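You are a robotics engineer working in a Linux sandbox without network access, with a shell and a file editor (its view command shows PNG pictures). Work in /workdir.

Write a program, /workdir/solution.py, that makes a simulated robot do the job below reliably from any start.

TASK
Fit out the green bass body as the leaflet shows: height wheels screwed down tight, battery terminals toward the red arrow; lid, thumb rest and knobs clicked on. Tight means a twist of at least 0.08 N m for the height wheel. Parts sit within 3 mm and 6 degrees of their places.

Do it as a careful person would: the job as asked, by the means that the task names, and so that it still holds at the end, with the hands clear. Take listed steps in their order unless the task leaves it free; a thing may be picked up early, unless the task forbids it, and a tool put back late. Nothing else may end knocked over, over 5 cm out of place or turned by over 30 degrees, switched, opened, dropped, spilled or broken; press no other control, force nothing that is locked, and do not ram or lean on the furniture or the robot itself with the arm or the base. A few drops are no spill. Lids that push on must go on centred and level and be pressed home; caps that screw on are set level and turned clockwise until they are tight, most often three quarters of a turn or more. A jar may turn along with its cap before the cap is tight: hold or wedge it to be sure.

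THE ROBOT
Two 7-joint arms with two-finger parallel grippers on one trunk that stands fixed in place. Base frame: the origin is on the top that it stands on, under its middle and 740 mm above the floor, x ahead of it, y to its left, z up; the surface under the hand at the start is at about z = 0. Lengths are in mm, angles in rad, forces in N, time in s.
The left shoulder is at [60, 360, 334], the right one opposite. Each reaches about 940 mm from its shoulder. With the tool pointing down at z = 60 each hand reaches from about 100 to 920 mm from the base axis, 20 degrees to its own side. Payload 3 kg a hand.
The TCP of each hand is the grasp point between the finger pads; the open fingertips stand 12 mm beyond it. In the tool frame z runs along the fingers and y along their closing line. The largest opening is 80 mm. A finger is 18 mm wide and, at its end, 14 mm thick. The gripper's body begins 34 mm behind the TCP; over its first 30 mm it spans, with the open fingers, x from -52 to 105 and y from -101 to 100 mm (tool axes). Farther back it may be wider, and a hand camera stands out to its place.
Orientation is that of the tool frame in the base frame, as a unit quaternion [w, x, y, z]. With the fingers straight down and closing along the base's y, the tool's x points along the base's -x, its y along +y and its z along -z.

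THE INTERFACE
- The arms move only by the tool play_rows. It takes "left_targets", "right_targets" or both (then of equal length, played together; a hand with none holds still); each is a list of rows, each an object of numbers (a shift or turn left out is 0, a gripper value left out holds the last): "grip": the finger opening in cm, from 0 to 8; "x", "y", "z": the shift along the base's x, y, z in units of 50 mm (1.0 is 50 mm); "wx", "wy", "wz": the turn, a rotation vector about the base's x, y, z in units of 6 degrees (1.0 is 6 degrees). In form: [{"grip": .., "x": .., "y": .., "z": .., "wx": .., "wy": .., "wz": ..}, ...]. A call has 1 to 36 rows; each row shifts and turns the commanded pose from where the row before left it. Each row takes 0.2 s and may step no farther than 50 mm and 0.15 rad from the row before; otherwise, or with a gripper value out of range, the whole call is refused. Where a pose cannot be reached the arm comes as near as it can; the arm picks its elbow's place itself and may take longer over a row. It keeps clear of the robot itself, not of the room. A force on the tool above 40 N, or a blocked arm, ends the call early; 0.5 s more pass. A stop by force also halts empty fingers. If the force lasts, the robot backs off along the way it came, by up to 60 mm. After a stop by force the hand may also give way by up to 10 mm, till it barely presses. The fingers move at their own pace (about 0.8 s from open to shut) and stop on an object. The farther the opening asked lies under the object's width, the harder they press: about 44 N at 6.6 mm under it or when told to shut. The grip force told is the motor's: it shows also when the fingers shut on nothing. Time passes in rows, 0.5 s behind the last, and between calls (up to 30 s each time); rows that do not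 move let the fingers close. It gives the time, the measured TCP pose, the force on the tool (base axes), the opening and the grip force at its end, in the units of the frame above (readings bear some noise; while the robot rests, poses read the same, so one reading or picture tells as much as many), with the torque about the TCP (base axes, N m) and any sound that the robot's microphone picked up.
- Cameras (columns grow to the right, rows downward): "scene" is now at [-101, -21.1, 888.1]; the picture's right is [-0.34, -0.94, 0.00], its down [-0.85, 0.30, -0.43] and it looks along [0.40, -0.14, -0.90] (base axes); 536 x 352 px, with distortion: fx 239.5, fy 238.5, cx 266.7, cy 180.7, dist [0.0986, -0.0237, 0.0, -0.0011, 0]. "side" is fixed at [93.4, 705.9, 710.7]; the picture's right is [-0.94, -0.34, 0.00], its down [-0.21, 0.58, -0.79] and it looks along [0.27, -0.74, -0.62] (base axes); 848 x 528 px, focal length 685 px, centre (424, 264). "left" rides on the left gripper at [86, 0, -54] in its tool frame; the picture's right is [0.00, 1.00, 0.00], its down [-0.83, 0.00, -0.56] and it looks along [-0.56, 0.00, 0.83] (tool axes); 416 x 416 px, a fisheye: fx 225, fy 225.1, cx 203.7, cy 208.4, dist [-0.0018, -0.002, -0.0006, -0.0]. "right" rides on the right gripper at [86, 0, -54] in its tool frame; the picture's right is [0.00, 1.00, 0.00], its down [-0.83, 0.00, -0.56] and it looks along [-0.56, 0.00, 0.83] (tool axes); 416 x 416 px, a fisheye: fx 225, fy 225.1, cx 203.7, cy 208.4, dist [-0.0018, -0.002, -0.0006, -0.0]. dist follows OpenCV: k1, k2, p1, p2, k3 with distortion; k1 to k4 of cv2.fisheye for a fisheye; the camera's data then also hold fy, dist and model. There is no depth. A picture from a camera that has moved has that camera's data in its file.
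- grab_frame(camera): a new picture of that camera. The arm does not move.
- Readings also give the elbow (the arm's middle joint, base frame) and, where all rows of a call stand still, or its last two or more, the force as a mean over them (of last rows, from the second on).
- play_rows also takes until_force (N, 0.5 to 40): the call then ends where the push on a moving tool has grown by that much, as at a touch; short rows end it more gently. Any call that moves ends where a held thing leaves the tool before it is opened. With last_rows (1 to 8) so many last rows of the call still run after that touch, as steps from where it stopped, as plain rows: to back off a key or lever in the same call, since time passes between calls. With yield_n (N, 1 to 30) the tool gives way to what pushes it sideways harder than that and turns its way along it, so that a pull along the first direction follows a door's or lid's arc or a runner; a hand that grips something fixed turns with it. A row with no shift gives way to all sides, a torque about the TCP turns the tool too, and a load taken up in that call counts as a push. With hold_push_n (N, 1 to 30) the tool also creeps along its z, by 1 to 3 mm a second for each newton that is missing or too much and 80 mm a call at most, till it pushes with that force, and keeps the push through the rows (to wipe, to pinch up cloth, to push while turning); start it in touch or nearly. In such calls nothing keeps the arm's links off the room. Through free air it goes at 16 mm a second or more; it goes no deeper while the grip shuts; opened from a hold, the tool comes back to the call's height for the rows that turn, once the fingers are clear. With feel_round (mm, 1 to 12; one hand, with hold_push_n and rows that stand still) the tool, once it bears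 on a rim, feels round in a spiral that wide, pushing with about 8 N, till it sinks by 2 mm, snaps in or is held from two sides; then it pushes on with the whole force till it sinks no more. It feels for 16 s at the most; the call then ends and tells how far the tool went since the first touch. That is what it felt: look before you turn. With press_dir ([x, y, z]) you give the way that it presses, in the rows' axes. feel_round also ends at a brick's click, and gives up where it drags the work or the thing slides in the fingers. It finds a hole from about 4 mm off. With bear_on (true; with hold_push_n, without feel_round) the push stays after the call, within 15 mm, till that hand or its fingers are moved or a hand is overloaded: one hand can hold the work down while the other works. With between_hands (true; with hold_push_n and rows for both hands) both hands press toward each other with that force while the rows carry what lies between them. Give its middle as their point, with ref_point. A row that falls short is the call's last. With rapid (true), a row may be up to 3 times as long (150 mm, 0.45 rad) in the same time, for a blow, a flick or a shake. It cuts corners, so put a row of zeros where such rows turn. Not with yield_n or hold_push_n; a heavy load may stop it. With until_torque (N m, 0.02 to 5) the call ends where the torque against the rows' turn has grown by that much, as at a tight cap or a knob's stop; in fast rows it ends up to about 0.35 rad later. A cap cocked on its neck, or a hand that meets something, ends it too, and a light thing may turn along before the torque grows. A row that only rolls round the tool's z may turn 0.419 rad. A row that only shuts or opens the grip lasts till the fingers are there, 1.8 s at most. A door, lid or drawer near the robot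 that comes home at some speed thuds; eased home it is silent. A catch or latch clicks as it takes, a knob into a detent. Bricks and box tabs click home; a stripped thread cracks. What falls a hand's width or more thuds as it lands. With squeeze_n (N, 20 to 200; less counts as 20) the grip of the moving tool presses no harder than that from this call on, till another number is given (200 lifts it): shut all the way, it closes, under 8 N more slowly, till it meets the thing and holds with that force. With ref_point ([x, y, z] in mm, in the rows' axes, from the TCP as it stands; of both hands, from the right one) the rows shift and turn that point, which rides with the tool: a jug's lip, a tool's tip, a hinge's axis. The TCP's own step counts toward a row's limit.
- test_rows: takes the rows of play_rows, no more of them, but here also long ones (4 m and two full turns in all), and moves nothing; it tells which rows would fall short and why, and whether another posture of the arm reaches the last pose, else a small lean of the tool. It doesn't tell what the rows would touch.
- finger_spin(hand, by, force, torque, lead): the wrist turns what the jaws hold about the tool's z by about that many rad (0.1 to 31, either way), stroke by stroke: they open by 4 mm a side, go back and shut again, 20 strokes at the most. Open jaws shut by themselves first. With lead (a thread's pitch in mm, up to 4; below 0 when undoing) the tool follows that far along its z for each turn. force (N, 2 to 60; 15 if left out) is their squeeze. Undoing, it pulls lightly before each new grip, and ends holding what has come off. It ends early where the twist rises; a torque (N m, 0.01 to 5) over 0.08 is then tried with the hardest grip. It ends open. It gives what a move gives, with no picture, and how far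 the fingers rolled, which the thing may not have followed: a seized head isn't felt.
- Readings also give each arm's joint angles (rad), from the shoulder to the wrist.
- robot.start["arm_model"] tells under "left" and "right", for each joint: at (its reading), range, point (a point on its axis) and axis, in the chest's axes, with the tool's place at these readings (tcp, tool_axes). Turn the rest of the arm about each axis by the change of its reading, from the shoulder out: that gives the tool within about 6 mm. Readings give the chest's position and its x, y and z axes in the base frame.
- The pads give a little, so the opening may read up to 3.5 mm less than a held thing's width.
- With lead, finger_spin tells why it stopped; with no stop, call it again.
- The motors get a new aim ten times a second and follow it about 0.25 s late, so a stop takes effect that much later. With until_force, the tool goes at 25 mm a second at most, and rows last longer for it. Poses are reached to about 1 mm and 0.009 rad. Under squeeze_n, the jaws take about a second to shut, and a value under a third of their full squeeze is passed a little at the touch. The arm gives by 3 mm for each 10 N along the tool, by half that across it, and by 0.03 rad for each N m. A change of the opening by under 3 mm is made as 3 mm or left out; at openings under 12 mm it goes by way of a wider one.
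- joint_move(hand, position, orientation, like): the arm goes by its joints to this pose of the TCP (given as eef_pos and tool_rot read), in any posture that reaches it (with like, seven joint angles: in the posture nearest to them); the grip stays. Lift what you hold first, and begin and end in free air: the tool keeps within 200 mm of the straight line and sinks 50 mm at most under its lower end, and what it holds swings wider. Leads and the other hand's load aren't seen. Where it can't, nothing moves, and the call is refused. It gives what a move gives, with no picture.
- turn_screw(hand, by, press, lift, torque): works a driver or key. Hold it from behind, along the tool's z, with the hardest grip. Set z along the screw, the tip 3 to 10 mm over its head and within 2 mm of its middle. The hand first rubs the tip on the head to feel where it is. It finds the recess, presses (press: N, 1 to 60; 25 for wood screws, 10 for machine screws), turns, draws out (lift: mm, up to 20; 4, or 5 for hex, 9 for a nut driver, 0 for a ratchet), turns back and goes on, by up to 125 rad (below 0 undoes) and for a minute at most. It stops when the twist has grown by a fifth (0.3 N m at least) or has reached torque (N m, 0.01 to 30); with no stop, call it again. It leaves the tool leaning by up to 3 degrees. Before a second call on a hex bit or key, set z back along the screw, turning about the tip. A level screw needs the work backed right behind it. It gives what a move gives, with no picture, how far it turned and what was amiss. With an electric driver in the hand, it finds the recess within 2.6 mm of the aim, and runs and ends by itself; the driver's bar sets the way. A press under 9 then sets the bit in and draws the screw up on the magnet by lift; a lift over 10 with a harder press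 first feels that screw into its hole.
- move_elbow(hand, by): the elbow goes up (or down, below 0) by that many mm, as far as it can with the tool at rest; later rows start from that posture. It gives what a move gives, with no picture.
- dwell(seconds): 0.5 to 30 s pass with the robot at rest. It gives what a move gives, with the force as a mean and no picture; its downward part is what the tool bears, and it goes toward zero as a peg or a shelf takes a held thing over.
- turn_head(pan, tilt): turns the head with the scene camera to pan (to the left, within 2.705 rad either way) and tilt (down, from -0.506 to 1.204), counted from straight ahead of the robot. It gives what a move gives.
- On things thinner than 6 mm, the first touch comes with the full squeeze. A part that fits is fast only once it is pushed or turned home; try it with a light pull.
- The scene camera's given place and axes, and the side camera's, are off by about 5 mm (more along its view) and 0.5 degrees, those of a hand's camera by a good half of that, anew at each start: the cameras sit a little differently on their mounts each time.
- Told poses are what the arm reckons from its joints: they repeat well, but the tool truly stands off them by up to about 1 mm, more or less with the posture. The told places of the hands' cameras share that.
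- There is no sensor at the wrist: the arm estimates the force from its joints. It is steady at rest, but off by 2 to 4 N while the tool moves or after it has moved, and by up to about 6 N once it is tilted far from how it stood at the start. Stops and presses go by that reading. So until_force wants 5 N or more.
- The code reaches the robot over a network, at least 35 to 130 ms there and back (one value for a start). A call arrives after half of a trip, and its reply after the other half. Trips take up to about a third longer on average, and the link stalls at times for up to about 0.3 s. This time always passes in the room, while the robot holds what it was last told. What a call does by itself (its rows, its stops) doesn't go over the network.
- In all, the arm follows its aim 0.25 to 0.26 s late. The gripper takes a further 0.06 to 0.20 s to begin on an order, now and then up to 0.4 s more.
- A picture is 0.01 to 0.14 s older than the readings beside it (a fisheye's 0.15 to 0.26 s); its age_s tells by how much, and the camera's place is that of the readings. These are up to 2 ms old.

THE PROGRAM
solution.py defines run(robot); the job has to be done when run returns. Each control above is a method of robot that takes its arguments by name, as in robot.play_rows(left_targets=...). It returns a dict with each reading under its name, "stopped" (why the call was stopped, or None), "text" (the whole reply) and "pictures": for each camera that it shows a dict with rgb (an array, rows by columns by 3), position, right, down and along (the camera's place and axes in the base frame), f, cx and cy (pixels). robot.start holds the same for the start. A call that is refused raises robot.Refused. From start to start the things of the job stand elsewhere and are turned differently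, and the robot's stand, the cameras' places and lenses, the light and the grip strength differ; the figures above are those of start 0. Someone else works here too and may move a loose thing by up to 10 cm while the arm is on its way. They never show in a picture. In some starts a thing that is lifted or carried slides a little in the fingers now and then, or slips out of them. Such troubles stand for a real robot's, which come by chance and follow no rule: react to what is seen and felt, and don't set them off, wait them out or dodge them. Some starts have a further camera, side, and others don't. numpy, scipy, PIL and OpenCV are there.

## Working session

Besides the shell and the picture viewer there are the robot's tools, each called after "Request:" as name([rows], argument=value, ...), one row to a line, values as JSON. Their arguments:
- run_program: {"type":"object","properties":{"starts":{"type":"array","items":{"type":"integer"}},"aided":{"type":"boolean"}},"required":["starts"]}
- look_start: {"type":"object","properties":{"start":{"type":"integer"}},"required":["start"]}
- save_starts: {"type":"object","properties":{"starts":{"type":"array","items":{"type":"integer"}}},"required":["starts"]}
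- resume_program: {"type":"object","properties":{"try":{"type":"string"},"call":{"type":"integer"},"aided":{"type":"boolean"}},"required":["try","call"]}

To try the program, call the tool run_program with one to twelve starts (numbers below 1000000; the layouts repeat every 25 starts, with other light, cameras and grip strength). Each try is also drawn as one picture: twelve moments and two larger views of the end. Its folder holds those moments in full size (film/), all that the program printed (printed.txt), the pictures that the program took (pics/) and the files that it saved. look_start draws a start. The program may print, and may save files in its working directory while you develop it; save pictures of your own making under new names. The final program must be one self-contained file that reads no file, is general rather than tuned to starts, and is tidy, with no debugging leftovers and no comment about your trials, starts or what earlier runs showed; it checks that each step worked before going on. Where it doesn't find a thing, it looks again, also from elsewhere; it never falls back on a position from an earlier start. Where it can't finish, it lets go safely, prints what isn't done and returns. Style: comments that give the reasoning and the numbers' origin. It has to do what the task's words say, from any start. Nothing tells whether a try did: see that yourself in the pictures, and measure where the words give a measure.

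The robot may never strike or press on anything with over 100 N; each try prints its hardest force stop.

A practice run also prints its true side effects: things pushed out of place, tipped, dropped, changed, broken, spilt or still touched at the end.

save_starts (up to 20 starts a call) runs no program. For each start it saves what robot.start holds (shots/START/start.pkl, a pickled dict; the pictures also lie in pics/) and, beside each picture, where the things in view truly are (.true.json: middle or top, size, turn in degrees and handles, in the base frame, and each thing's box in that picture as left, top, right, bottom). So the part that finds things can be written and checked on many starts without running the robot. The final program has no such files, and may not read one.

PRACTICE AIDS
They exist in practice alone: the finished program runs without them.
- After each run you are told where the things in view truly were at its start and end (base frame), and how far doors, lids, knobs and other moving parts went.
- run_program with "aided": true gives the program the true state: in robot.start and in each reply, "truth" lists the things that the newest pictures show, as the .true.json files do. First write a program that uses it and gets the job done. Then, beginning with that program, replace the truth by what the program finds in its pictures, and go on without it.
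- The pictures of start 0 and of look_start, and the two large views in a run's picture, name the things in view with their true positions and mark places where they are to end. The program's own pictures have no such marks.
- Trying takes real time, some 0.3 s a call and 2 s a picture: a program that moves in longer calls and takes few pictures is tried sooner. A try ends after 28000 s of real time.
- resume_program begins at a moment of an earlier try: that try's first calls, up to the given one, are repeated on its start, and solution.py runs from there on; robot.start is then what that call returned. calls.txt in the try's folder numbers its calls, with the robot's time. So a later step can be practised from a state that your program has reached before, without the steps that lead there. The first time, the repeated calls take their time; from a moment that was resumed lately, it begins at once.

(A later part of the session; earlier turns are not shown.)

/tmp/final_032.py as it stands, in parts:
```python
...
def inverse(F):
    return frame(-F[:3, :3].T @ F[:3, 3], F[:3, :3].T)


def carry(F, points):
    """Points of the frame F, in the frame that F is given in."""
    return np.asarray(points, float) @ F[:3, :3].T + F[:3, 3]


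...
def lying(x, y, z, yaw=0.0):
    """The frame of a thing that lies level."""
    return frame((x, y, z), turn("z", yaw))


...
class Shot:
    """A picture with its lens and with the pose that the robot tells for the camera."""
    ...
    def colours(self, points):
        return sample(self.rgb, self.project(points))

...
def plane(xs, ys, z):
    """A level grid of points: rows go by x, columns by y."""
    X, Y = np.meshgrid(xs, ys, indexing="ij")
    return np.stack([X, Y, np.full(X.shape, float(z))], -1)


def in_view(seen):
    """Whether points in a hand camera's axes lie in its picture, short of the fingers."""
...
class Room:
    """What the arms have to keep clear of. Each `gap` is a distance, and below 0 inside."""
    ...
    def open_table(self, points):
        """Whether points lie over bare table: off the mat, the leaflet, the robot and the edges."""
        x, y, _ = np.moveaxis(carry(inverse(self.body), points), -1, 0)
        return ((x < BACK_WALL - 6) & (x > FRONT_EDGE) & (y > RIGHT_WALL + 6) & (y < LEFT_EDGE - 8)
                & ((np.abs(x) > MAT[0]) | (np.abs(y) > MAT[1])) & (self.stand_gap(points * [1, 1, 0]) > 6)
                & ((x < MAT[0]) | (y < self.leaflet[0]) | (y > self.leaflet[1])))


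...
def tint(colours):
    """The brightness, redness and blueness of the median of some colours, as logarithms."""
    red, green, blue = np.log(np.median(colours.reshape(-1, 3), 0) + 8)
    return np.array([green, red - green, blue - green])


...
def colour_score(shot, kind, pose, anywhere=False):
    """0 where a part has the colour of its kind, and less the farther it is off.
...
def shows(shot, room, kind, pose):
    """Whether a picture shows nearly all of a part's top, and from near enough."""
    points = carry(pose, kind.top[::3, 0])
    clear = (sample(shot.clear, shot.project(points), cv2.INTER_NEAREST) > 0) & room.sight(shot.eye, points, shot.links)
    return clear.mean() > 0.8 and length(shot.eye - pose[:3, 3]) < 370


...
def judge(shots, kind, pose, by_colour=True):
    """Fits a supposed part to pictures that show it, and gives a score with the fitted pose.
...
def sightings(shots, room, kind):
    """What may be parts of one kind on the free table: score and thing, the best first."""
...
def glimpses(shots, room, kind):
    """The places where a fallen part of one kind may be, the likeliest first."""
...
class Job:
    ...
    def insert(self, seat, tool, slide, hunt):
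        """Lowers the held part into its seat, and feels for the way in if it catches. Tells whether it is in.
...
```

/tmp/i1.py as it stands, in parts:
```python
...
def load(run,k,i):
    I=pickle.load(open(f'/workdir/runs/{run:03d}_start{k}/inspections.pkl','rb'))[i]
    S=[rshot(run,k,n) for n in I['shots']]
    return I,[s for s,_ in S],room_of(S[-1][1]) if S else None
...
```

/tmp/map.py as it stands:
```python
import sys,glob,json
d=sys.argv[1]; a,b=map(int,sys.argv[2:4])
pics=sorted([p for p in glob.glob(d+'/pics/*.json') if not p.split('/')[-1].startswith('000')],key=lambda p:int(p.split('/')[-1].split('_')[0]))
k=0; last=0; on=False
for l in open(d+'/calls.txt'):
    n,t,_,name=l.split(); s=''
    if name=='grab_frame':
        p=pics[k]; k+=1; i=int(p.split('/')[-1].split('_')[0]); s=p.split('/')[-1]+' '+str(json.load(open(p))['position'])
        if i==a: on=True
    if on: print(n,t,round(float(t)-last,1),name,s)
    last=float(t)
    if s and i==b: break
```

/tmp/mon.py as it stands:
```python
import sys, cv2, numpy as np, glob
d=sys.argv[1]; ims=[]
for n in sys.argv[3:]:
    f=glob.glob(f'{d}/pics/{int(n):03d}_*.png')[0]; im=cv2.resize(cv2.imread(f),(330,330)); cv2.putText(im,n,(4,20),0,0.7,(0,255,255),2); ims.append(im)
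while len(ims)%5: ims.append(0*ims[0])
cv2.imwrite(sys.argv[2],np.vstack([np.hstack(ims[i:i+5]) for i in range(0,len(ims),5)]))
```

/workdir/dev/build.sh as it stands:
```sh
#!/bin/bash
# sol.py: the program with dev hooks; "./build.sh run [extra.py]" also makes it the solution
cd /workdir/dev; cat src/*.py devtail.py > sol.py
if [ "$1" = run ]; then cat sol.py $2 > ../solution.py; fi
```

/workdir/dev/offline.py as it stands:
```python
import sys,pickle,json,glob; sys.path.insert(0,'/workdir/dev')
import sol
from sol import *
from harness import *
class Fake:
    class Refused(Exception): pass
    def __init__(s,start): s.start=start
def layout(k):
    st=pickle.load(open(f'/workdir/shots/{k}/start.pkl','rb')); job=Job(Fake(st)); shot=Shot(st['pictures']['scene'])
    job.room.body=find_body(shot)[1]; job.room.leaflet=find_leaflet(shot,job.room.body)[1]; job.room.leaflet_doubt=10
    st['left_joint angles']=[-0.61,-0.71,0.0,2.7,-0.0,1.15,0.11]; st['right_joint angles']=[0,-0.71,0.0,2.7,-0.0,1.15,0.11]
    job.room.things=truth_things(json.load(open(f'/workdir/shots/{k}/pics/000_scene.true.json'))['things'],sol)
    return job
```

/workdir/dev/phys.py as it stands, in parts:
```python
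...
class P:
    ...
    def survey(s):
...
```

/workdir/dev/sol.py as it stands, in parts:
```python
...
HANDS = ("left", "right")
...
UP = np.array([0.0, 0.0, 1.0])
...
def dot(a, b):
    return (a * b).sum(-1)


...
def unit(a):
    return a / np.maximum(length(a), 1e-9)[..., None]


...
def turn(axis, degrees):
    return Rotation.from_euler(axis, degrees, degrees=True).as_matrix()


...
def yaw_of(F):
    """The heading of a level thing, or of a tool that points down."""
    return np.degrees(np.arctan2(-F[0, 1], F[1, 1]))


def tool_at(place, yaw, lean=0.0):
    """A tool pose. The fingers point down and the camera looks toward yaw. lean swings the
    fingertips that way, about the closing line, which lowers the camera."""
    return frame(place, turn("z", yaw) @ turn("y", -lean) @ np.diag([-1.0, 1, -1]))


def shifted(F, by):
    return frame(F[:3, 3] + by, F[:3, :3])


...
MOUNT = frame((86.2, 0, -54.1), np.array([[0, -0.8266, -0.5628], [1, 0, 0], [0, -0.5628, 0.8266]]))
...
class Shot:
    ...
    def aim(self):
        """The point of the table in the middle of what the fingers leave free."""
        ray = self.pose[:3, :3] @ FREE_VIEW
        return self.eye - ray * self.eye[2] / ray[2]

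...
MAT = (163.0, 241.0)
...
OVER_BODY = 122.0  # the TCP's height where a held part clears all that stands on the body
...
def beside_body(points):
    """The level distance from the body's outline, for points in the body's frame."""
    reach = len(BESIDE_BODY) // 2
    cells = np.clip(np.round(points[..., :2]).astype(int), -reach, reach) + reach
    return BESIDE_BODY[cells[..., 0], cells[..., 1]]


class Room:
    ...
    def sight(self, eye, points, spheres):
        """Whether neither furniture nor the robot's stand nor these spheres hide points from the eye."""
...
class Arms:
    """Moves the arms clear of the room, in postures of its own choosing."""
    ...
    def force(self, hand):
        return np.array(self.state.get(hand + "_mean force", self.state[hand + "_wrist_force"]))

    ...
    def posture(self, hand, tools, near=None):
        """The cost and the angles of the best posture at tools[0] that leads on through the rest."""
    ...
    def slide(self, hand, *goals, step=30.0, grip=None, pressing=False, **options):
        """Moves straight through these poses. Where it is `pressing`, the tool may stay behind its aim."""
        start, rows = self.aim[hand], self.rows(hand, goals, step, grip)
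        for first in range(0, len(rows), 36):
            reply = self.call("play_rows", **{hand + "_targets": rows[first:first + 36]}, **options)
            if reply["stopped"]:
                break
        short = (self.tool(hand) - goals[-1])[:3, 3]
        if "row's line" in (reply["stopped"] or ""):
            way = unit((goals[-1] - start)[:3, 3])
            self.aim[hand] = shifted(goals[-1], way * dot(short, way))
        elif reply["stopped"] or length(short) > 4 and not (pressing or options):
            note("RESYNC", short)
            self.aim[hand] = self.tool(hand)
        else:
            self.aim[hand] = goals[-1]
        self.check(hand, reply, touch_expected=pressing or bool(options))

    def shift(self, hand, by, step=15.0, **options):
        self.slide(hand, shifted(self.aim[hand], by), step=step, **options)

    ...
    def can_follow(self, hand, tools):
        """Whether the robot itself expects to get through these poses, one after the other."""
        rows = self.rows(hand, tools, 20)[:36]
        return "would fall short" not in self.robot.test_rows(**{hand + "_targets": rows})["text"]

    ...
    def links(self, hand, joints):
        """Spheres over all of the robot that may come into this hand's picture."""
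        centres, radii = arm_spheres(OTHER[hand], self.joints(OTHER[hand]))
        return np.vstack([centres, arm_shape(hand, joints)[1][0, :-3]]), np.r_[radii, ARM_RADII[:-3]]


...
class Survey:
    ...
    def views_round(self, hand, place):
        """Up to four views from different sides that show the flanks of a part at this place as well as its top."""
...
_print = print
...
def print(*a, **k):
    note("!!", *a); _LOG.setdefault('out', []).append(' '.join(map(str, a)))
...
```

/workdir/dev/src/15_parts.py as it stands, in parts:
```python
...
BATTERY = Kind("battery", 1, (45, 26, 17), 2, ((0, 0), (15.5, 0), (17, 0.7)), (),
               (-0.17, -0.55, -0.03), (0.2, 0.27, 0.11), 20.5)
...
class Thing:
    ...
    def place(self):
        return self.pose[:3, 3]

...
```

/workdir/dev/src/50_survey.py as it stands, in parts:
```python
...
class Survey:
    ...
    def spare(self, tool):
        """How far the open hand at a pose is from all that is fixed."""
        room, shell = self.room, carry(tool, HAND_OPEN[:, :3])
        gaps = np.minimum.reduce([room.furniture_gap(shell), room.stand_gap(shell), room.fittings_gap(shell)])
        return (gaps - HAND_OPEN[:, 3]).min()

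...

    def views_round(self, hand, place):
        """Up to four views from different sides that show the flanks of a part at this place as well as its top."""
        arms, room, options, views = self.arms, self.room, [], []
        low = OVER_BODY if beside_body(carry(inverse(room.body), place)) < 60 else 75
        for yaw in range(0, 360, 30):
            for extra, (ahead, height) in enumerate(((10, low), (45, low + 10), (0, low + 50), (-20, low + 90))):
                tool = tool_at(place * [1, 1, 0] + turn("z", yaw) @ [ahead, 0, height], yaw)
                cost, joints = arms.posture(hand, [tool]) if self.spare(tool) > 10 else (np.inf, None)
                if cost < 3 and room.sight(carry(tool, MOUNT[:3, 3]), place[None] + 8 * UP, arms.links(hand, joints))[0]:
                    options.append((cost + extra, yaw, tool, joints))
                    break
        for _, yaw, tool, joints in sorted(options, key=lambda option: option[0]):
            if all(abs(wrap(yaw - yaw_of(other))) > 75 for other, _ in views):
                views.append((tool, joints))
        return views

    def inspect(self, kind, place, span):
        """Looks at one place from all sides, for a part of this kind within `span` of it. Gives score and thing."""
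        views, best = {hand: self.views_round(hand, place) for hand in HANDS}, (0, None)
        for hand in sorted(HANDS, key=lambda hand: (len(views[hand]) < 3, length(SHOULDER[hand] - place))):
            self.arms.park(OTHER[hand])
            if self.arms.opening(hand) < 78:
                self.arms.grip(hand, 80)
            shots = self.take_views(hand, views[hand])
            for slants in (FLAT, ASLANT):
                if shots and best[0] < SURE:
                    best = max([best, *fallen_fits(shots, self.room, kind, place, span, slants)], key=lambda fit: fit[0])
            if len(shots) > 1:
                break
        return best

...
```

```bash
cd /workdir/dev; cat src/40_move.py | sed -n 1,150p; cat /workdir/runs/032_start344/pics/673_right.json; cat /tmp/p16.py | head -40
```

```text
# ---------------------------------------------------------------- moving

TRAVEL = 34.0  # nothing on a travelling hand goes lower: the tallest loose part is 20 mm high
SELF_GAP = 4.0  # the spheres over the links are generous, so little more is asked between them
ARM_GAP = 30.0  # the robot refuses poses that bring one arm much closer than this to the other
HOP = 0.8  # rad; joint_move picks its own way, which is the straight one over a short hop
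SWAY = 0.07  # rad; it refuses a hop that tips a loaded hand by much more on the way
COARSE_HAND = np.array([(0, y, z, 22) for y in (-78, 0, 78) for z in (-58, -130)] + [(93, 0, -66, 21)], float)


def upright_posture(hand, bearing, radius, height):
    """The posture with the elbow straight up that holds the tool at this place round the arm's base."""
    place = SHOULDER[hand] * [1, 1, 0] + turn("z", bearing) @ [radius, 0, height]
    choice = postures(hand, tool_at(place, bearing))
    return choice[(np.abs(choice[:, 2]) + np.abs(choice[:, 4])).argmin()]


# An idle arm waits high up over its own side. The right one has a wall beside it, so it points ahead.
PARKED = {"left": upright_posture("left", 35, 330, 340), "right": upright_posture("right", 0, 330, 340)}


def sway(hand, start, end):
    """How far the tool tips on the straight way between two postures, beyond what its ends make it."""
    along = arm_shape(hand, np.linspace(start, end, 15))[0][:, :3, 2]
    return length(along - unit(np.linspace(along[0], along[-1], 15))).max()


def arm_spheres(hand, joints):
    """Centres and radii of spheres over a whole arm and its hand."""
    tools, centres = arm_shape(hand, joints)
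    shell = np.array([(0, y, -70, 48) for y in (-65, 0, 65)]
                     + [(93, 0, -66, 25), (0, 0, -140, 60), (0, 35, -10, 32), (0, -35, -10, 32)], float)
    return np.vstack([centres[0], carry(tools[0], shell[:, :3])]), np.r_[ARM_RADII, shell[:, 3]]


class Arms:
    """Moves the arms clear of the room, in postures of its own choosing."""

    def __init__(self, robot, room):
        self.robot, self.room, self.state = robot, room, robot.start
        self.mount = {hand: MOUNT for hand in HANDS}
        self.bias = {hand: np.zeros(3) for hand in HANDS}
        self.load = {hand: None for hand in HANDS}
        self.held_at = {}  # the opening that each hand took its load with
        self.snaps = 0  # how many have been heard
        self.wood = {}  # the table's tint in each hand's camera
        self.trail = {hand: [] for hand in HANDS}  # the last postures, which always offer a way back
        # Each move lands some 0.3 mm off its aim, by chance. Rows are therefore counted from the
        # last aim: counted from the reading, they would carry that error on into the next move.
        self.aim = {hand: self.tool(hand) for hand in HANDS}

    def joints(self, hand):
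        return np.array(self.state[hand + "_joint angles"])

    def opening(self, hand):
        return self.state[hand + "_gripper_width"]

    def force(self, hand):
        return np.array(self.state.get(hand + "_mean force", self.state[hand + "_wrist_force"]))

    def tool(self, hand):
        """The tool's pose, in the same reckoning as the hand's camera."""
        w, x, y, z = self.state[hand + "_tool_rot"]
        return frame(self.state[hand + "_eef_pos"] + self.bias[hand], Rotation.from_quat([x, y, z, w]).as_matrix())

    def call(self, name, **arguments):
        try:
            self.state = getattr(self.robot, name)(**arguments)
        except self.robot.Refused as why:
            raise NoWay(f"{name} was refused: {why}") from why
        self.snaps += any("snap" in line for line in self.state["text"].split("\n") if line.startswith("heard"))
        return self.state

    def look(self, camera):
        # A fisheye's picture is up to 0.26 s old, and the arm sways for a moment after a move.
        self.call("dwell", seconds=0.6)
        picture = self.robot.grab_frame(camera=camera)["pictures"][camera]
        if camera not in HANDS:
            return Shot(picture)
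        shot = Shot(picture, camera, self.opening(camera))
        shot.pose = shot.tool @ self.mount[camera]
        shot.links, shot.wood = self.links(camera, self.joints(camera)), self.wood.get(camera)
        if self.load[camera] is not None:
            shot.screens = [carry(shot.tool @ self.load[camera].in_hand, self.load[camera].kind.corners)]
        drift = (shot.tool - self.tool(camera))[:3, 3]
        self.bias[camera], self.aim[camera] = self.bias[camera] + drift, shifted(self.aim[camera], drift)
        return shot

    # -- clearance

    def outline(self, hand, opening=None):
        """Spheres over a hand and what it holds, in the tool frame."""
        spheres = hand_spheres(self.opening(hand) if opening is None else opening)
        load = self.load[hand]
        return spheres if load is None else np.vstack([spheres, load.spheres()])

    def gaps(self, hand, joints, outline, other=None):
        """For rows of joint angles: the least distances from the room and from the robot itself."""
        tools, links = arm_shape(hand, joints)
        shell = carry_all(tools, outline[:, :3])
        points, radii = np.concatenate([links[:, 2:], shell], 1), np.r_[ARM_RADII[2:], outline[:, 3]]
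        room = (self.room.furniture_gap(points) - radii).min(1)
        low, low_radii = points[:, 3:], radii[3:]
        own = (self.room.stand_gap(low) - low_radii).min(1)
        low, low_radii = points[:, LOWER_ARM.start - 2:], radii[LOWER_ARM.start - 2:]
        for k in range(3):
            own = np.minimum(own, (length(low - links[:, k, None]) - low_radii - ARM_RADII[k]).min(1))
        centres, sizes = arm_spheres(OTHER[hand], self.joints(OTHER[hand]) if other is None else other)
        apart = (cdist(points.reshape(-1, 3), centres) - sizes).min(1).reshape(len(points), -1)
        own = np.minimum(own, (apart - radii).min(1) - ARM_GAP)
        return room, own, shell

    def strain(self, hand, joints):
        """How poor postures are: elbow swung aside, joints near their ends, links near things."""
        room, own, _ = self.gaps(hand, joints, COARSE_HAND, PARKED[OTHER[hand]])
        slack = np.minimum(joints - JOINT_MIN, JOINT_MAX - joints)
        cost = (joints[:, 2] ** 2 + 0.12 * joints[:, 4] ** 2 + 60 * (np.maximum(0.16 - slack, 0) ** 2).sum(1)
                + (np.maximum(30 - room, 0) / 15) ** 2 + (np.maximum(35 - own, 0) / 15) ** 2)
        return np.where((room > 1) & (own > SELF_GAP), cost, np.inf)

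    def posture(self, hand, tools, near=None):
        """The cost and the angles of the best posture at tools[0] that leads on through the rest."""
        cost, later = None, None
        for tool in reversed(tools):
            joints = postures(hand, tool)
            joints = joints[np.abs(joints[:, 2]) < 1.9]
            if not len(joints):
                return np.inf, None
            own = self.strain(hand, joints) / len(tools)
            if later is not None:
                apart = np.abs(joints[:, None] - later[None]).max(-1)
                own = own + np.where(apart < 0.9, cost + apart ** 2, np.inf).min(1)
            cost, later = own, joints
        if near is not None:
            cost = cost + 0.35 * np.abs(later - near).max(1)
        return cost.min(), later[cost.argmin()]

    def headroom(self, shell, outline):
        """For rows of a hand's spheres: how far they are from all the space that parts may take up."""
        return (np.minimum(shell[..., 2] - TRAVEL + 8, self.room.fittings_gap(shell)) - outline[:, 3]).min(1)

    def way_is_clear(self, hand, start, end, care):
        """Whether the straight way between two postures keeps its distance, times `care`, from everything."""
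        way = np.linspace(start, end, int(np.abs(end - start).max() / 0.04) + 3)
        outline = self.outline(hand)
        room, own, shell = self.gaps(hand, way, outline)
        low = self.headroom(shell, outline)
        gaps = [(room, 20), (own, 22), (low, 8)]
{"position": [110.9, -177.8, 190.6], "right": [-0.8655, 0.5009, -0.0028], "down": [0.4723, 0.8179, 0.3287], "along": [0.1669, 0.2832, -0.9444], "f": 225.0, "cx": 203.7, "cy": 208.4, "fy": 225.1, "dist": [-0.0018, -0.002, -0.0006, -0.0], "model": "fisheye", "age_s": 0.246}import sys; sys.path.insert(0,'/workdir/dev')
import json, numpy as np
from final_028 import *
np.set_printoptions(precision=2, suppress=True, linewidth=170)
def tool(n):
    j=json.load(open(f'/workdir/runs/028_start16/pics/{n}_left.json'))
    u,_,vt=np.linalg.svd(np.array([j[k] for k in ("right","down","along")]).T)
    return frame(j['position'],u@vt)@inverse(MOUNT)
A,B=tool(407),tool(417)
print(A[:3,3],yaw_of(A),B[:3,3],yaw_of(B))
q=np.array([0.668, 0.155, 0.202, 2.683, -0.07, 0.302, -1.44]); T=arm_shape('left',q)[0][0]; print(T[:3,3],yaw_of(T))
class R: start=None
room=Room(); room.body=lying(374.5,-124,0,0)
for T in (A,B):
    c=postures('left',T); c=c[np.abs(c-q).max(1).argsort()[:400]]; c=c[np.abs(c[:,2])<1]; print(c[np.argsort(np.abs(c[:,2]))[:5]])
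qa=postures('left',A); qb=postures('left',B)
best=sorted(((np.abs((a+b)/2-q)[:6].max(),i,k) for i,a in enumerate(qa) for k,b in enumerate(qb)))[:3]
for e,i,k in best:
    print(e,qa[i],qb[k]); w=np.linspace(qa[i],qb[k],11); t=arm_shape('left',w)[0]; print(t[:,:3,3].T)
    o=hand_spheres(80); print((room.fittings_gap(carry_all(t,o[:,:3]))-o[:,3]).min(1))
```

```bash
cd /workdir/dev; cat > /tmp/b344.py <<'E'
import sys; sys.path.insert(0,'/workdir/dev')
import json, numpy as np, cv2
from final_032 import *
np.set_printoptions(precision=2, suppress=True, linewidth=170)
D='/workdir/runs/032_start344/pics/'
room=Room(); room.body=lying(374.5,76,0,0)
def shot(n,hand='right'):
    j=json.load(open(f'{D}{n:03d}_{hand}.json')); j['rgb']=cv2.imread(f'{D}{n:03d}_{hand}.png')[...,::-1]
    s=Shot(j,hand,80.); s.links=(np.zeros((0,3)),np.zeros(0)); return s
cells=plane(np.arange(100,700,25.),np.arange(-550,-100,25.),8).reshape(-1,3); cells=cells[room.open_table(cells)]
W=tint(np.vstack([s.colours(cells[in_view(carry(inverse(s.pose),cells))]) for s in map(shot,(83,87,90,94,97,105))])); print(W)
true=lying(112,-236,0,-8)
if __name__=='__main__':
  for ns in ([673],[738],[744],[747],[738,744,747,754]):
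    S=[shot(n) for n in ns]
    for s in S: s.wood=W
    print(ns,'glimpses',[p.round() for p in glimpses(S,room,BATTERY)][:6])
    s=S[0]; print('   shows',shows(s,room,BATTERY,true),'judge',judge([s],BATTERY,true)[0],'col any',colour_score(s,BATTERY,true,True),'col',colour_score(s,BATTERY,true), 'open',room.open_table(true[:3,3]))
    print('   sight',[(round(a,2),t.place.round()) for a,t in sightings(S,room,BATTERY)[:2]])
E
python3 /tmp/b344.py; grep -n BATTERY src/15_parts.py; for n in 673 679 693 696 699 709 712 724 729 734; do python3 -c "
import json,numpy as np
j=json.load(open('/workdir/runs/032_start344/pics/${n}_right.json')); print($n,j['position'],j['along'])"; done
```

```text
[ 4.46  0.29 -0.48]
[673] glimpses [array([ 108., -240.,    0.]), array([ 78., -73.,   0.]), array([ 186., -153.,    0.]), array([  78., -120.,    0.]), array([186., -75.,   0.]), array([ 225., -187.,    0.])]
   shows True judge 0.4030669160043764 col any -0.0 col -0.0 open True
   sight [(np.float64(1.55), array([ 107., -240.,   -0.])), (np.float64(0.97), array([  96., -239.,   -0.]))]
[738] glimpses [array([ 110., -230.,    0.]), array([361., -89.,  49.]), array([310., -92.,  49.]), array([ 73., -23.,   0.]), array([ 121., -205.,    0.]), array([265., -80.,  49.])]
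   shows True judge 0.6414481108263194 col any -0.06957382845722145 col -0.03200169998652564 open True
   sight [(np.float64(1.4), array([ 110., -230.,    0.])), (np.float64(0.69), array([  97., -228.,   -0.]))]
[744] glimpses [array([ 105., -239.,    0.]), array([ 303., -110.,   49.]), array([335., -78.,  49.]), array([ 353., -101.,   49.]), array([ 66., -39.,   0.]), array([ 321., -188.,    0.])]
   shows True judge 0.21241986364198742 col any -0.0 col -0.0 open True
   sight [(np.float64(1.43), array([ 106., -239.,   -0.])), (np.float64(0.8), array([  94., -237.,    0.]))]
[747] glimpses [array([ 274., -108.,   49.]), array([257., -93.,  49.]), array([ 137., -253.,    0.]), array([ 236., -174.,    0.]), array([ 329., -193.,    0.]), array([203., -70.,   0.])]
   shows False judge -5.721142450639896 col any -1.9121868459419695 col -6.389211614260486 open True
   sight [(np.float64(0.5), array([ 194., -147.,    0.])), (np.float64(0.49), array([ 194., -133.,    0.]))]
[738, 744, 747, 754] glimpses [array([ 105., -239.,    0.]), array([361., -89.,  49.]), array([ 303., -110.,   49.]), array([335., -78.,  49.]), array([ 119., -215.,    0.]), array([313., -91.,  49.])]
   shows True judge 0.6414481108263194 col any -0.06957382845722145 col -0.03200169998652564 open True
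   sight [(np.float64(1.05), array([ 106., -239.,   -0.])), (np.float64(0.8), array([ 110., -230.,    0.]))]
98:BATTERY = Kind("battery", 1, (45, 26, 17), 2, ((0, 0), (15.5, 0), (17, 0.7)), (),
104:KINDS = (PAD, PICKUP, WHEEL, BRIDGE, SADDLE, THUMB_REST, TAILPIECE, BATTERY, LID, BLACK_KNOB, CHROME_KNOB)
112:BATTERY.add_rests([("x", 90)])
673 [110.9, -177.8, 190.6] [0.1669, 0.2832, -0.9444]
679 [38.9, -66.0, 139.0] [0.5635, -0.0019, -0.826]
693 [80.5, -24.6, 139.6] [0.0014, -0.5639, -0.8258]
696 [189.5, -70.3, 128.5] [0.0017, -0.5639, -0.8259]
699 [266.8, -147.2, 128.5] [-0.5643, -0.0005, -0.8256]
709 [189.0, -223.0, 129.9] [-0.0011, 0.5582, -0.8297]
712 [112.1, -145.0, 129.5] [0.5612, 0.0007, -0.8277]
724 [119.5, -180.0, 129.1] [-0.2821, 0.4817, -0.8297]
729 [118.3, -45.8, 128.7] [-0.2807, -0.488, -0.8265]
734 [12.4, -75.5, 129.4] [0.4868, -0.284, -0.8261]
```

```bash
cd /workdir/dev; ./build.sh; cat > /tmp/cov.py <<'E'
import sys; sys.path.insert(0,'/workdir/dev')
from offline import *
from builtins import print
from multiprocessing import Pool
job=layout(int(sys.argv[1])); job.room.things=[]
job.room.leaflet=job.room.leaflet+np.array([-1,1])*209
print(job.room.body[:3,3])
xs=np.arange(0,760,40.); ys=np.arange(-720,721,40.)
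def f(p):
    p=np.array([*p,0.])
    b=carry(inverse(job.room.body),p)
    if not (job.room.open_table(p) or (np.abs(b[:2])<=MAT).all()): return ' '
    if beside_body(b)<0: p[2]=45
    return str(max(len(job.survey.views_round(h,p)) for h in HANDS))
with Pool(8) as P: R=P.map(f,[(x,y) for x in xs for y in ys])
R=np.array(R).reshape(len(xs),-1)
for x,r in list(zip(xs,R))[::-1]: print(f'{x:4.0f}',' '.join(r[::-1]))
E
nproc; time python3 /tmp/cov.py 19; cd /workdir; python3 /tmp/map.py runs/032_start342 600 760 | grep -E 'grab_frame' | head -40
```

```text
2Traceback (most recent call last):
  File "/tmp/cov.py", line 5, in <module>
    job=layout(int(sys.argv[1])); job.room.things=[]
  File "/workdir/dev/offline.py", line 9, in layout
    st=pickle.load(open(f'/workdir/shots/{k}/start.pkl','rb')); job=Job(Fake(st)); shot=Shot(st['pictures']['scene'])
                   ~~~~^^^^^^^^^^^^^^^^^^^^^^^^^^^^^^^^^^^^^^
FileNotFoundError: [Errno 2] No such file or directory: '/workdir/shots/19/start.pkl'

real	0m0.795s
user	0m0.716s
sys	0m0.098s
```

```bash
cd /workdir; ls shots; sed -i 's/Pool(8)/Pool(2)/' /tmp/cov.py; time python3 /tmp/cov.py 1; ls runs/032_start342/pics | grep png | sort -n | tr '\n' ' ' | cut -c 900-2600
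```

```text
0
1
10
11
2
3
4
5
6
7
8
9
[ 330. -128.    0.]
 720                                                                          
 680               1 0 0 0 0 0 0 0 0 0                     0 0 0 0 0 0 0 0    
 640               3 3 3 3 2 2 2 2 0 0                     0 0 0 1 1 1 1 1 0 0
 600               4 4 3 3 4 3 3 3 1                       0 2 2 3 3 3 3 3 1 0
 560             3 4 4 4 4 4 4 4 3 3                       2 3 4 4 4 3 4 3 3 0
 520             4 3 3 4 3 3 4 4 3 3                       3 4 3 3 4 3 3 3 3 0
 480             3 3 3 4 3 3 4 4 3 4 4 3 3 3 2 4 3 4 3 4 3 3 4 3 3 4 4 4 4 3 0
 440             4 3 4 4 4 4 3 4 3 3 4 4 4 4 4 3 4 3 3 4 4 4 4 3 3 3 3 3 3 3 0
 400             4 3 4 4 4 4 3 4 4 3 4 4 4 4 4 3 4 3 3 3 4 3 4 3 3 3 3 3 3 2 0
 360             4 4 3 4 4 4 4 4 4 4 4 3 3 3 4 4 4 4 4 4 4 4 4 4 4 4 3 3 3 2 0
 320             4 4 4 4 4 4 4 4 4 4 3 4 4 4 3 4 4 4 4 4 3 4 4 4 4 3 4 3 3 2 0
 280             4 4 4 4 4 4 4 4 4 4 3 4 4 4 3 4 4 4 4 3 1 1 4 4 4 4 4 4 3 2 0
 240             4 4 4 3 4 4 4 4 4 4 3 3 4 3 4 4 4 3 3 3 2 2 4 4 4 4 4 3 4 2 0
 200             4 2 0 0 0 2 4 4 4 4 4 2 4 4 4 3 4 4 3 2 2 1 2 2 4 4 4 4 4 1 0
 160             2 0 0 0 0 0 2 4 4 4 3 4 4 4 4 4 3 2 2 0 1 0 0 0 2 4 4 4 3 1 0
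 120             0 0       0 0 2 4 4 3 3 4 3 3 3 4 2 0 0       0 0 2 4 4 3 1 0
  80             0           0 2 3 4 3 3 1 3 3 3 3 2 0           0 2 4 4 3 1 0
  40             0           0 2 4 3 1       2 3 4 2 0           0 1 3 4 3 1 0
   0             0           0 2 4 3 1       1 4 3 2 0           0 2 4 3 3 1 0
.png 438_left.png 442_left.png 449_left.png 459_left.png 463_left.png 466_left.png 469_left.png 474_left.png 491_left.png 494_left.png 497_left.png 502_left.png 506_left.png 510_left.png 516_left.png 524_left.png 532_left.png 536_left.png 540_left.png 549_left.png 557_left.png 564_left.png 582_left.png 586_left.png 590_left.png 596_left.png 603_left.png 612_left.png 616_left.png 620_left.png 628_left.png 646_left.png 664_left.png 693_left.png 696_left.png 699_left.png 709_right.png 713_right.png 717_right.png 723_right.png 746_left.png 750_left.png 754_left.png 759_left.png 766_left.png 778_right.png 798_right.png 802_right.png 832_left.png 836_left.png 845_left.png 852_left.png 862_right.png 871_right.png 880_right.png 909_right.png 913_right.png 917_right.png 923_right.png 942_right.png 946_right.png 950_right.png 957_right.png 978_left.png 982_left.png 986_left.png 992_left.png 1011_right.png 1015_right.png 1020_right.png 1026_right.png 1043_right.png 1060_right.png 1064_right.png 1068_right.png 1074_right.png 
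real	0m28.438s
user	0m50.871s
sys	0m0.165s
```

```bash
cd /workdir; python3 /tmp/map.py runs/032_start342 612 750 | grep -v -E 'dwell' | awk '{printf "%s %s %s %s %s %s %s| ", $1,$3,$4,$5,$6,$7,$8}' | sed 's/play_rows/P/g; s/joint_move/J/g; s/grab_frame/\nG/g; s/test_rows/T/g'; python3 /tmp/mon.py runs/032_start342 /tmp/m.png 612 616 620 628 646 664 693 696 699 709 713 717 723 746 759
```

```text
558 0.1 
G 612_left.json [291.9, 401.6, 134.6]| 559 0.1 T    | 560 1.9 P    | 562 0.0 
G 616_left.json [307.4, 354.3, 91.8]| 563 2.4 P    | 564 1.1 P    | 566 0.1 
G 620_left.json [307.0, 354.2, 69.7]| 567 1.4 P    | 568 2.7 J    | 569 2.5 J    | 570 2.1 J    | 571 1.2 J    | 572 0.1 T    | 574 0.1 
G 628_left.json [454.6, 1.7, 176.3]| 575 2.4 P    | 576 2.6 P    | 577 6.1 P    | 578 1.0 P    | 579 0.8 P    | 580 0.8 P    | 581 0.8 P    | 582 0.8 P    | 583 0.8 P    | 584 0.7 P    | 585 0.8 P    | 586 0.8 P    | 587 0.8 P    | 588 0.8 P    | 589 1.2 P    | 590 3.4 P    | 592 0.1 
G 646_left.json [454.1, 1.9, 175.7]| 593 2.4 P    | 594 2.8 P    | 595 12.0 P    | 596 0.8 P    | 597 0.8 P    | 598 0.8 P    | 599 0.8 P    | 600 0.8 P    | 601 0.8 P    | 602 0.8 P    | 603 0.8 P    | 604 0.7 P    | 605 0.8 P    | 606 1.2 P    | 607 3.2 P    | 609 0.1 
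G 664_left.json [454.4, 2.2, 175.9]| 610 2.4 P    | 611 3.2 P    | 612 0.8 P    | 613 0.8 P    | 614 0.8 P    | 615 0.8 P    | 616 0.8 P    | 617 0.8 P    | 618 0.7 P    | 619 0.8 P    | 620 0.8 P    | 621 0.8 P    | 622 0.8 P    | 623 0.8 P    | 624 0.8 P    | 625 0.8 P    | 626 1.4 P    | 627 3.3 P    | 628 2.1 J    | 629 1.1 J    | 630 2.4 P    | 631 2.3 P    | 632 1.0 P    | 633 1.2 P    | 634 1.2 P    | 635 1.7 J    | 637 0.1 
G 693_left.json [436.5, 321.1, 129.5]| 638 3.0 J    | 640 0.1 
G 696_left.json [541.1, 292.8, 129.6]| 641 6.4 J    | 643 0.0 
G 699_left.json [474.5, 178.4, 129.0]| 644 3.1 J    | 645 1.6 J    | 646 0.0 T    | 647 0.1 T    | 648 1.9 J    | 649 1.7 J    | 650 1.9 J    | 651 0.8 J    | 653 0.1 
G 709_right.json [474.1, 219.4, 134.5]| 654 0.1 T    | 655 1.8 P    | 657 0.1 
G 713_right.json [473.4, 168.4, 92.2]| 658 2.3 P    | 659 1.2 P    | 661 0.1 
G 717_right.json [473.9, 169.1, 70.1]| 662 1.4 P    | 663 1.4 J    | 664 1.7 J    | 665 0.1 T    | 667 0.1 
G 723_right.json [453.5, -52.5, 176.0]| 668 2.3 P    | 669 3.4 P    | 670 0.8 P    | 671 0.8 P    | 672 0.7 P    | 673 0.8 P    | 674 0.8 P    | 675 0.8 P    | 676 0.8 P    | 677 0.7 P    | 678 0.8 P    | 679 1.2 P    | 680 1.0 P    | 681 1.8 P    | 682 1.8 J    | 683 1.8 J    | 684 0.0 T    | 685 0.1 T    | 686 2.2 J    | 687 2.1 J    | 689 0.1 
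G 746_left.json [384.1, 339.7, 134.7]| 690 0.2 T    | 691 1.8 P    | 693 0.1 
G 750_left.json [371.5, 388.0, 90.6]| 
```

View /tmp/m.png

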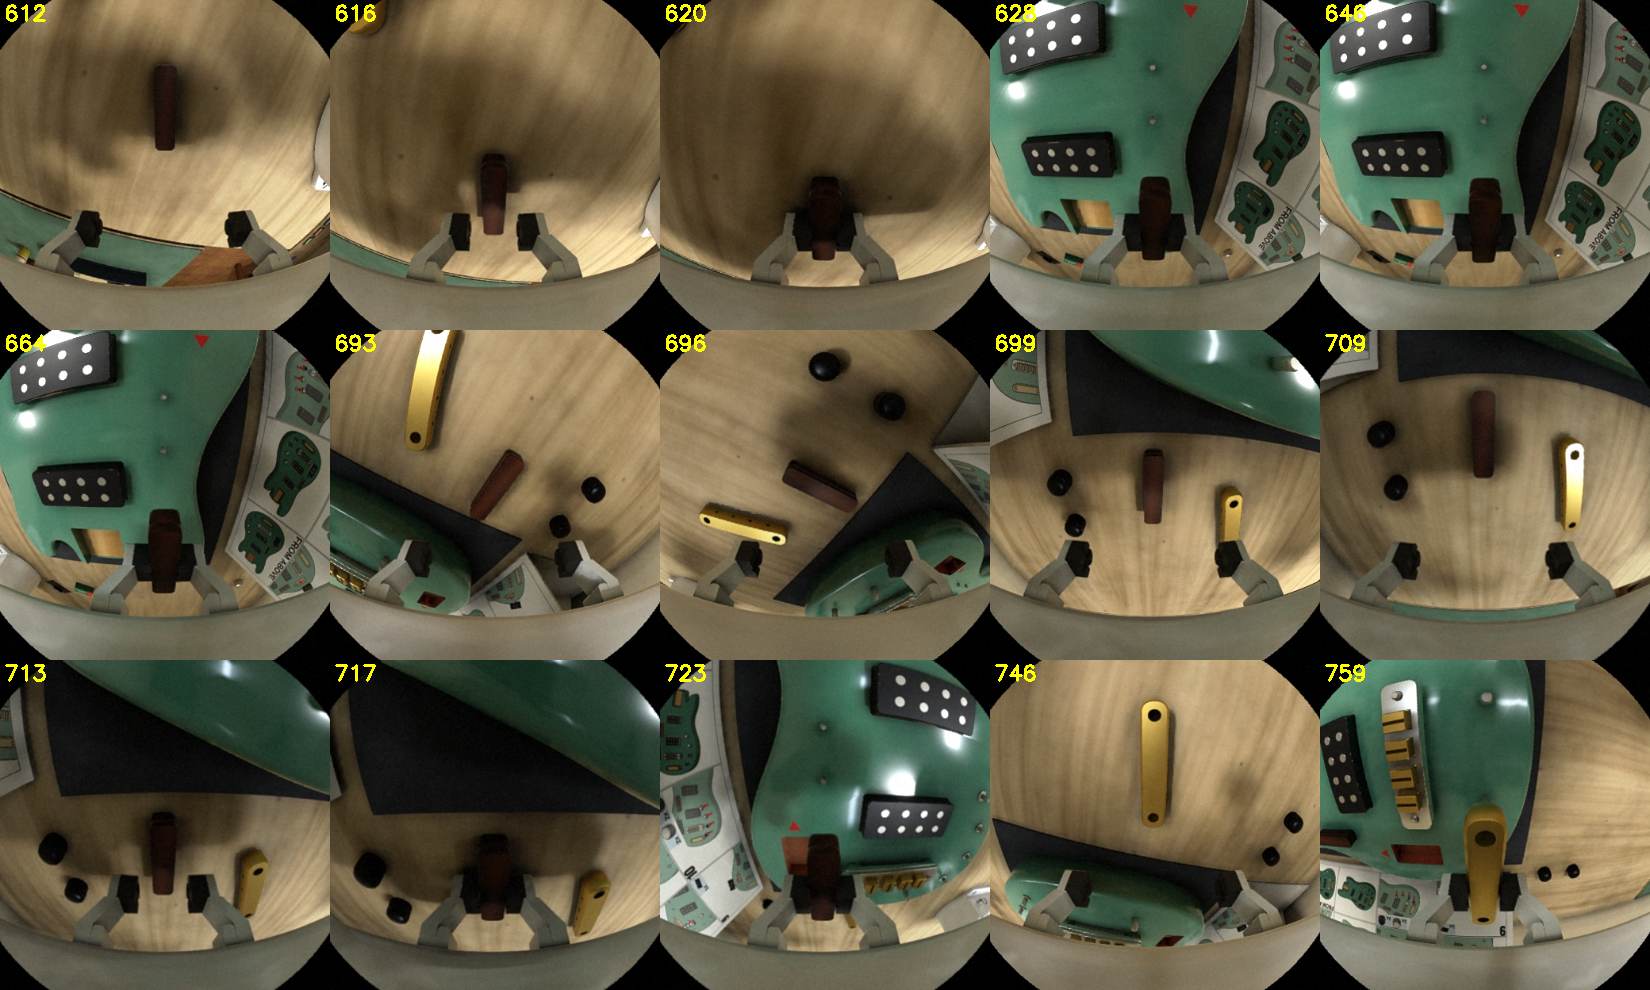

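```bash
cd /workdir/dev; python3 - <<'E'
p='src/50_survey.py'; s=open(p).read()
a=s.index('    def views_round('); b=s.index('    def inspect(')
s=s[:a]+'''    def views_round(self, hand, place):
        """Up to four views from different sides that show the flanks of a part at this place as well as its top."""
        low = OVER_BODY if beside_body(carry(inverse(self.room.body), place)) < 60 else 75
        close = ((10, 0, low), (45, 0, low + 10), (0, 0, low + 50), (-20, 0, low + 90))
        # By a wall or an arm's base there is no room for the hand over the place, so it looks from beside that.
        beside = ((-70, 0, 165), (120, 0, 165), (20, 100, 150), (20, -100, 150), (60, 150, 190), (60, -150, 190))
        views = self.views_from(hand, place, close)
        return views if len(views) > 1 else self.views_from(hand, place, close + beside)

    def views_from(self, hand, place, stations):
        """Views of a place, with the tool at these stations (ahead of it, to its left, up), the first for choice."""
        arms, room, options, views = self.arms, self.room, [], []
        for yaw in range(0, 360, 30):
            for extra, station in enumerate(stations):
                tool = tool_at(place * [1, 1, 0] + turn("z", yaw) @ station, yaw)
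                eye = carry(tool, MOUNT[:3, 3])
                cost, joints = arms.posture(hand, [tool]) if self.spare(tool) > 10 else (np.inf, None)
                if cost < 3 and room.sight(eye, place[None] + 8 * UP, arms.links(hand, joints))[0]:
                    options.append((cost + extra, unit((eye - place)[:2]), tool, joints))
                    break
        sides = []
        for _, side, tool, joints in sorted(options, key=lambda option: option[0]):
            if all(dot(side, other) < np.cos(np.radians(75)) for other in sides):
                sides.append(side)
                views.append((tool, joints))
        return views

'''+s[b:]
open(p,'w').write(s)
E
./build.sh; time python3 /tmp/cov.py 1
```

```text
[ 330. -128.    0.]
 720                                                                          
 680               1 2 1 2 2 1 1 1 1 1                     1 1 1 1 1 1 1 1    
 640               3 3 3 3 2 3 2 2 1 1                     1 1 1 1 1 1 1 2 1 1
 600               4 4 3 3 4 3 3 3 1                       1 2 2 3 3 3 3 3 2 1
 560             3 4 4 4 4 4 4 4 3 3                       2 3 4 4 4 3 4 3 3 1
 520             4 3 3 4 3 3 4 4 3 3                       3 4 3 3 4 3 3 3 3 1
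 480             3 3 3 4 3 3 4 4 3 4 4 3 3 3 2 4 3 4 3 4 3 3 4 3 3 4 4 4 4 3 1
 440             4 3 4 4 4 4 3 4 3 3 4 4 4 4 4 3 4 3 3 4 4 4 4 3 3 3 3 3 3 3 1
 400             4 3 4 4 4 4 3 4 4 3 4 4 4 4 4 3 4 3 3 3 4 3 4 3 3 3 3 3 3 2 2
 360             4 4 3 4 4 4 4 4 4 4 4 3 3 3 4 4 4 4 4 4 4 4 4 4 4 4 3 3 3 2 2
 320             4 4 4 4 4 4 4 4 4 4 3 4 4 4 3 4 4 4 4 4 3 4 4 4 4 3 4 3 3 2 1
 280             4 4 4 4 4 4 4 4 4 4 3 4 4 4 3 4 4 4 4 3 2 1 4 4 4 4 4 4 3 2 2
 240             4 4 4 3 4 4 4 4 4 4 3 3 4 3 4 4 4 3 3 3 2 2 4 4 4 4 4 3 4 2 2
 200             4 2 2 2 2 2 4 4 4 4 4 2 4 4 4 3 4 4 3 2 2 2 2 2 4 4 4 4 4 2 2
 160             2 2 3 2 3 3 2 4 4 4 3 4 4 4 4 4 3 2 3 2 3 2 2 3 2 4 4 4 3 2 1
 120             2 3       2 3 2 4 4 3 3 4 3 3 3 4 3 2 3       2 2 2 4 4 3 2 1
  80             3           2 2 3 4 3 3 3 3 3 3 3 2 3           2 2 4 4 3 2 1
  40             2           3 2 4 3 3       2 3 4 2 2           3 2 3 4 3 2 1
   0             3           2 2 4 3 2       3 4 3 3 3           2 2 4 3 3 1 1
real	0m56.767s
user	1m44.742s
sys	0m0.157s
```

```bash
cd /workdir/dev; cat > /tmp/x342.py <<'E'

def _experiment(robot):
    room=Room(); arms=Arms(robot,room); hand='left'
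    def show(tag):
        r=robot.grab_frame(camera='left'); tr=r.get('truth') or []
        T=arms.tool(hand)
        for t in tr:
            if 'thumb' in t['name'] or tag=='start' and ('soap' in t['name'] or 'bass' in t['name'] or 'tail' in t['name']):
                _print(tag,t['name'],t['centre'],'yaw',t['yaw'],'tilt',t['tilt'],'| tool',T[:3,3],round(yaw_of(T),2),T[:3,2]*57.3,'F',arms.force(hand))
    show('start')
    arms.shift(hand,6*UP,step=2); show('up')
    T0=arms.aim[hand]
    for dx,dy in ((0,0),(.6,0),(-.6,0),(0,.6),(0,-.6),(1.2,0),(-1.2,0),(0,1.2),(0,-1.2)):
        S=shifted(T0,np.array([dx,dy,0]))
        arms.slide(hand,S,step=2)
        arms.shift(hand,-13*UP,step=1.2,until_force=7); show(f'down {dx} {dy}')
        arms.slide(hand,S,step=2)
E
./build.sh run /tmp/x342.py; grep -n "THUMB_REST\b" -A2 src/15_parts.py | head; grep -n "PINS\|PEGS" src/15_parts.py
```

```text
94:THUMB_REST = Kind("thumb rest", 1, (64, 15, 15.5), 4, ((0, 0), (15, 0), (15.5, 0.4)), (),
95-                  (-0.88, 0.28, 0.07), (0.27, 0.12, 0.11), 15)
96-TAILPIECE = Kind("tailpiece", 1, (98.4, 19, 14), 8, ((0, 0), (12.8, 0), (14, 1.2)),
--
104:KINDS = (PAD, PICKUP, WHEEL, BRIDGE, SADDLE, THUMB_REST, TAILPIECE, BATTERY, LID, BLACK_KNOB, CHROME_KNOB)
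105-
106-# The flat, long parts come to rest as they were. The battery is the same on both faces.
--
109:THUMB_REST.add_rests((("x", 90), ("x", 180)), bores((-20, 20), 1.2, 4.5))
110-BLACK_KNOB.add_rests((("y", 90), ("y", 180)), bores([0], 2.2, 6))
166:THUMB_PINS = ((78, 19, 4.3, 8), (78, -21, 4.3, 8))
168:PINS = POSTS + STUDS + THUMB_PINS + SHAFTS
```

Request:
resume_program(try="032_start342", call=576, aided=true)

```text
start 342: the program ran to its end; ended at 1054 s after 39 calls; force stops 0; side effects: bd rest is still touched; picture: runs/033_start342/film.png
truly, at the start (base frame, mm): pickup pad middle [299.0, -317.0, 6.0], turned -74.0 degrees; soapbar pickup middle [318.0, -494.0, 10.0], turned 65.0 degrees; pickup pad middle [380.0, -401.0, 6.0], turned -99.0 degrees; soapbar pickup middle [485.0, -414.0, 10.0], turned 166.0 degrees; bridge bar middle [210.0, 261.0, 6.0], turned 124.0 degrees; saddle middle [410.0, 411.0, 8.0], turned 45.0 degrees; saddle middle [345.0, 356.0, 8.0], turned -49.0 degrees; saddle middle [332.0, 276.0, 8.0], turned -170.0 degrees; saddle middle [598.0, 233.0, 8.0], turned 112.0 degrees; tailpiece middle [393.0, 304.0, 7.0], turned 15.0 degrees; nine-volt battery middle [264.0, -390.0, 9.0], turned -25.0 degrees; height wheel middle [204.0, 345.0, 4.0], turned 87.0 degrees; height wheel middle [503.0, 281.0, 4.0], turned -158.0 degrees; battery lid middle [171.0, -420.0, 7.0], turned 121.0 degrees; wooden thumb rest middle [281.0, 436.0, 8.0], turned -71.0 degrees; black knurled knob middle [554.0, 299.0, 9.0], turned 102.0 degrees
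truly, at the end (base frame, mm): pickup pad middle [374.0, -75.0, 32.0], turned 90.0 degrees; soapbar pickup middle [374.0, -75.0, 47.0], turned 90.0 degrees; pickup pad middle [374.0, 28.0, 32.0], turned -90.0 degrees; soapbar pickup middle [374.0, 27.0, 47.0], turned -90.0 degrees; bridge bar middle [374.0, 98.0, 59.0], turned 90.0 degrees; saddle middle [345.0, 98.0, 67.0], turned -90.0 degrees; saddle middle [383.0, 98.0, 67.0], turned 90.0 degrees; saddle middle [364.0, 98.0, 67.0], turned 90.0 degrees; saddle middle [402.0, 98.0, 67.0], turned 90.0 degrees; tailpiece middle [393.0, 304.0, 7.0], turned 15.0 degrees; nine-volt battery middle [264.0, -390.0, 9.0], turned -25.0 degrees; height wheel middle [328.0, 97.0, 49.0], turned 26.0 degrees; height wheel middle [420.0, 98.0, 49.0], turned 172.0 degrees; battery lid middle [171.0, -420.0, 7.0], turned 121.0 degrees; wooden thumb rest middle [453.0, -26.0, 60.0], turned 90.0 degrees; black knurled knob middle [554.0, 299.0, 9.0], turned 102.0 degrees
start soapbar pickup [374.0, -75.0, 47.0] yaw 90.0 tilt 0 | tool [453.3 -24.   60.5] -90.16 [ -0.    -0.16 -57.3 ] F [-2.1 -0.2  0.3]
start soapbar pickup [374.0, 27.0, 47.0] yaw -90.0 tilt 0 | tool [453.3 -24.   60.5] -90.16 [ -0.    -0.16 -57.3 ] F [-2.1 -0.2  0.3]
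start tailpiece [393.0, 304.0, 7.0] yaw 15.0 tilt 0 | tool [453.3 -24.   60.5] -90.16 [ -0.    -0.16 -57.3 ] F [-2.1 -0.2  0.3]
start wooden thumb rest [453.0, -25.0, 54.0] yaw 90.0 tilt 0 | tool [453.3 -24.   60.5] -90.16 [ -0.    -0.16 -57.3 ] F [-2.1 -0.2  0.3]
up wooden thumb rest [453.0, -24.0, 60.0] yaw 90.0 tilt 0 | tool [453.4 -23.6  66.4] -90.16 [  0.    0.  -57.3] F [-1.9 -1.1  0.8]
down 0 0 wooden thumb rest [453.0, -25.0, 54.0] yaw 90.0 tilt 0 | tool [453.2 -23.9  60.6] -90.16 [ -0.    -0.16 -57.3 ] F [-1.  -0.7  1.6]
down 0.6 0 wooden thumb rest [453.0, -25.0, 59.0] yaw 90.0 tilt 0 | tool [453.6 -24.1  65.5] -90.08 [  0.    0.  -57.3] F [-2.5 -2.7 -0.7]
down -0.6 0 wooden thumb rest [453.0, -25.0, 54.0] yaw 90.0 tilt 0 | tool [453.5 -23.6  60.4] -90.16 [  0.    0.  -57.3] F [-1.2 -2.9  0.3]
down 0 0.6 wooden thumb rest [453.0, -24.0, 54.0] yaw 90.0 tilt 0 | tool [453.4 -23.5  60.5] -90.16 [ -0.    -0.16 -57.3 ] F [-1.2 -2.7  1.6]
down 0 -0.6 wooden thumb rest [453.0, -25.0, 59.0] yaw 90.0 tilt 0 | tool [453.9 -24.   65.4] -90.16 [  0.    0.  -57.3] F [-1.  -0.5 -1.2]
down 1.2 0 wooden thumb rest [454.0, -24.0, 60.0] yaw 90.0 tilt 0 | tool [455.2 -23.1  66.7] -90.08 [  0.    0.  -57.3] F [-1.3 -1.3  0.8]
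down -1.2 0 wooden thumb rest [453.0, -25.0, 54.0] yaw 90.0 tilt 0 | tool [453.1 -23.7  60.5] -90.16 [  0.    0.  -57.3] F [-0.9 -1.5  1. ]
down 0 1.2 wooden thumb rest [453.0, -24.0, 58.0] yaw 90.0 tilt 0 | tool [453.4 -23.3  64.4] -90.16 [  0.    0.  -57.3] F [-1.5 -2.7 -1.2]
down 0 -1.2 wooden thumb rest [453.0, -26.0, 60.0] yaw 90.0 tilt 0 | tool [453.7 -24.9  66.5] -90.16 [  0.    0.  -57.3] F [ 1.1 -0.6 -1. ]
done None troubles 0 sim 1054.2 real 106 []
```

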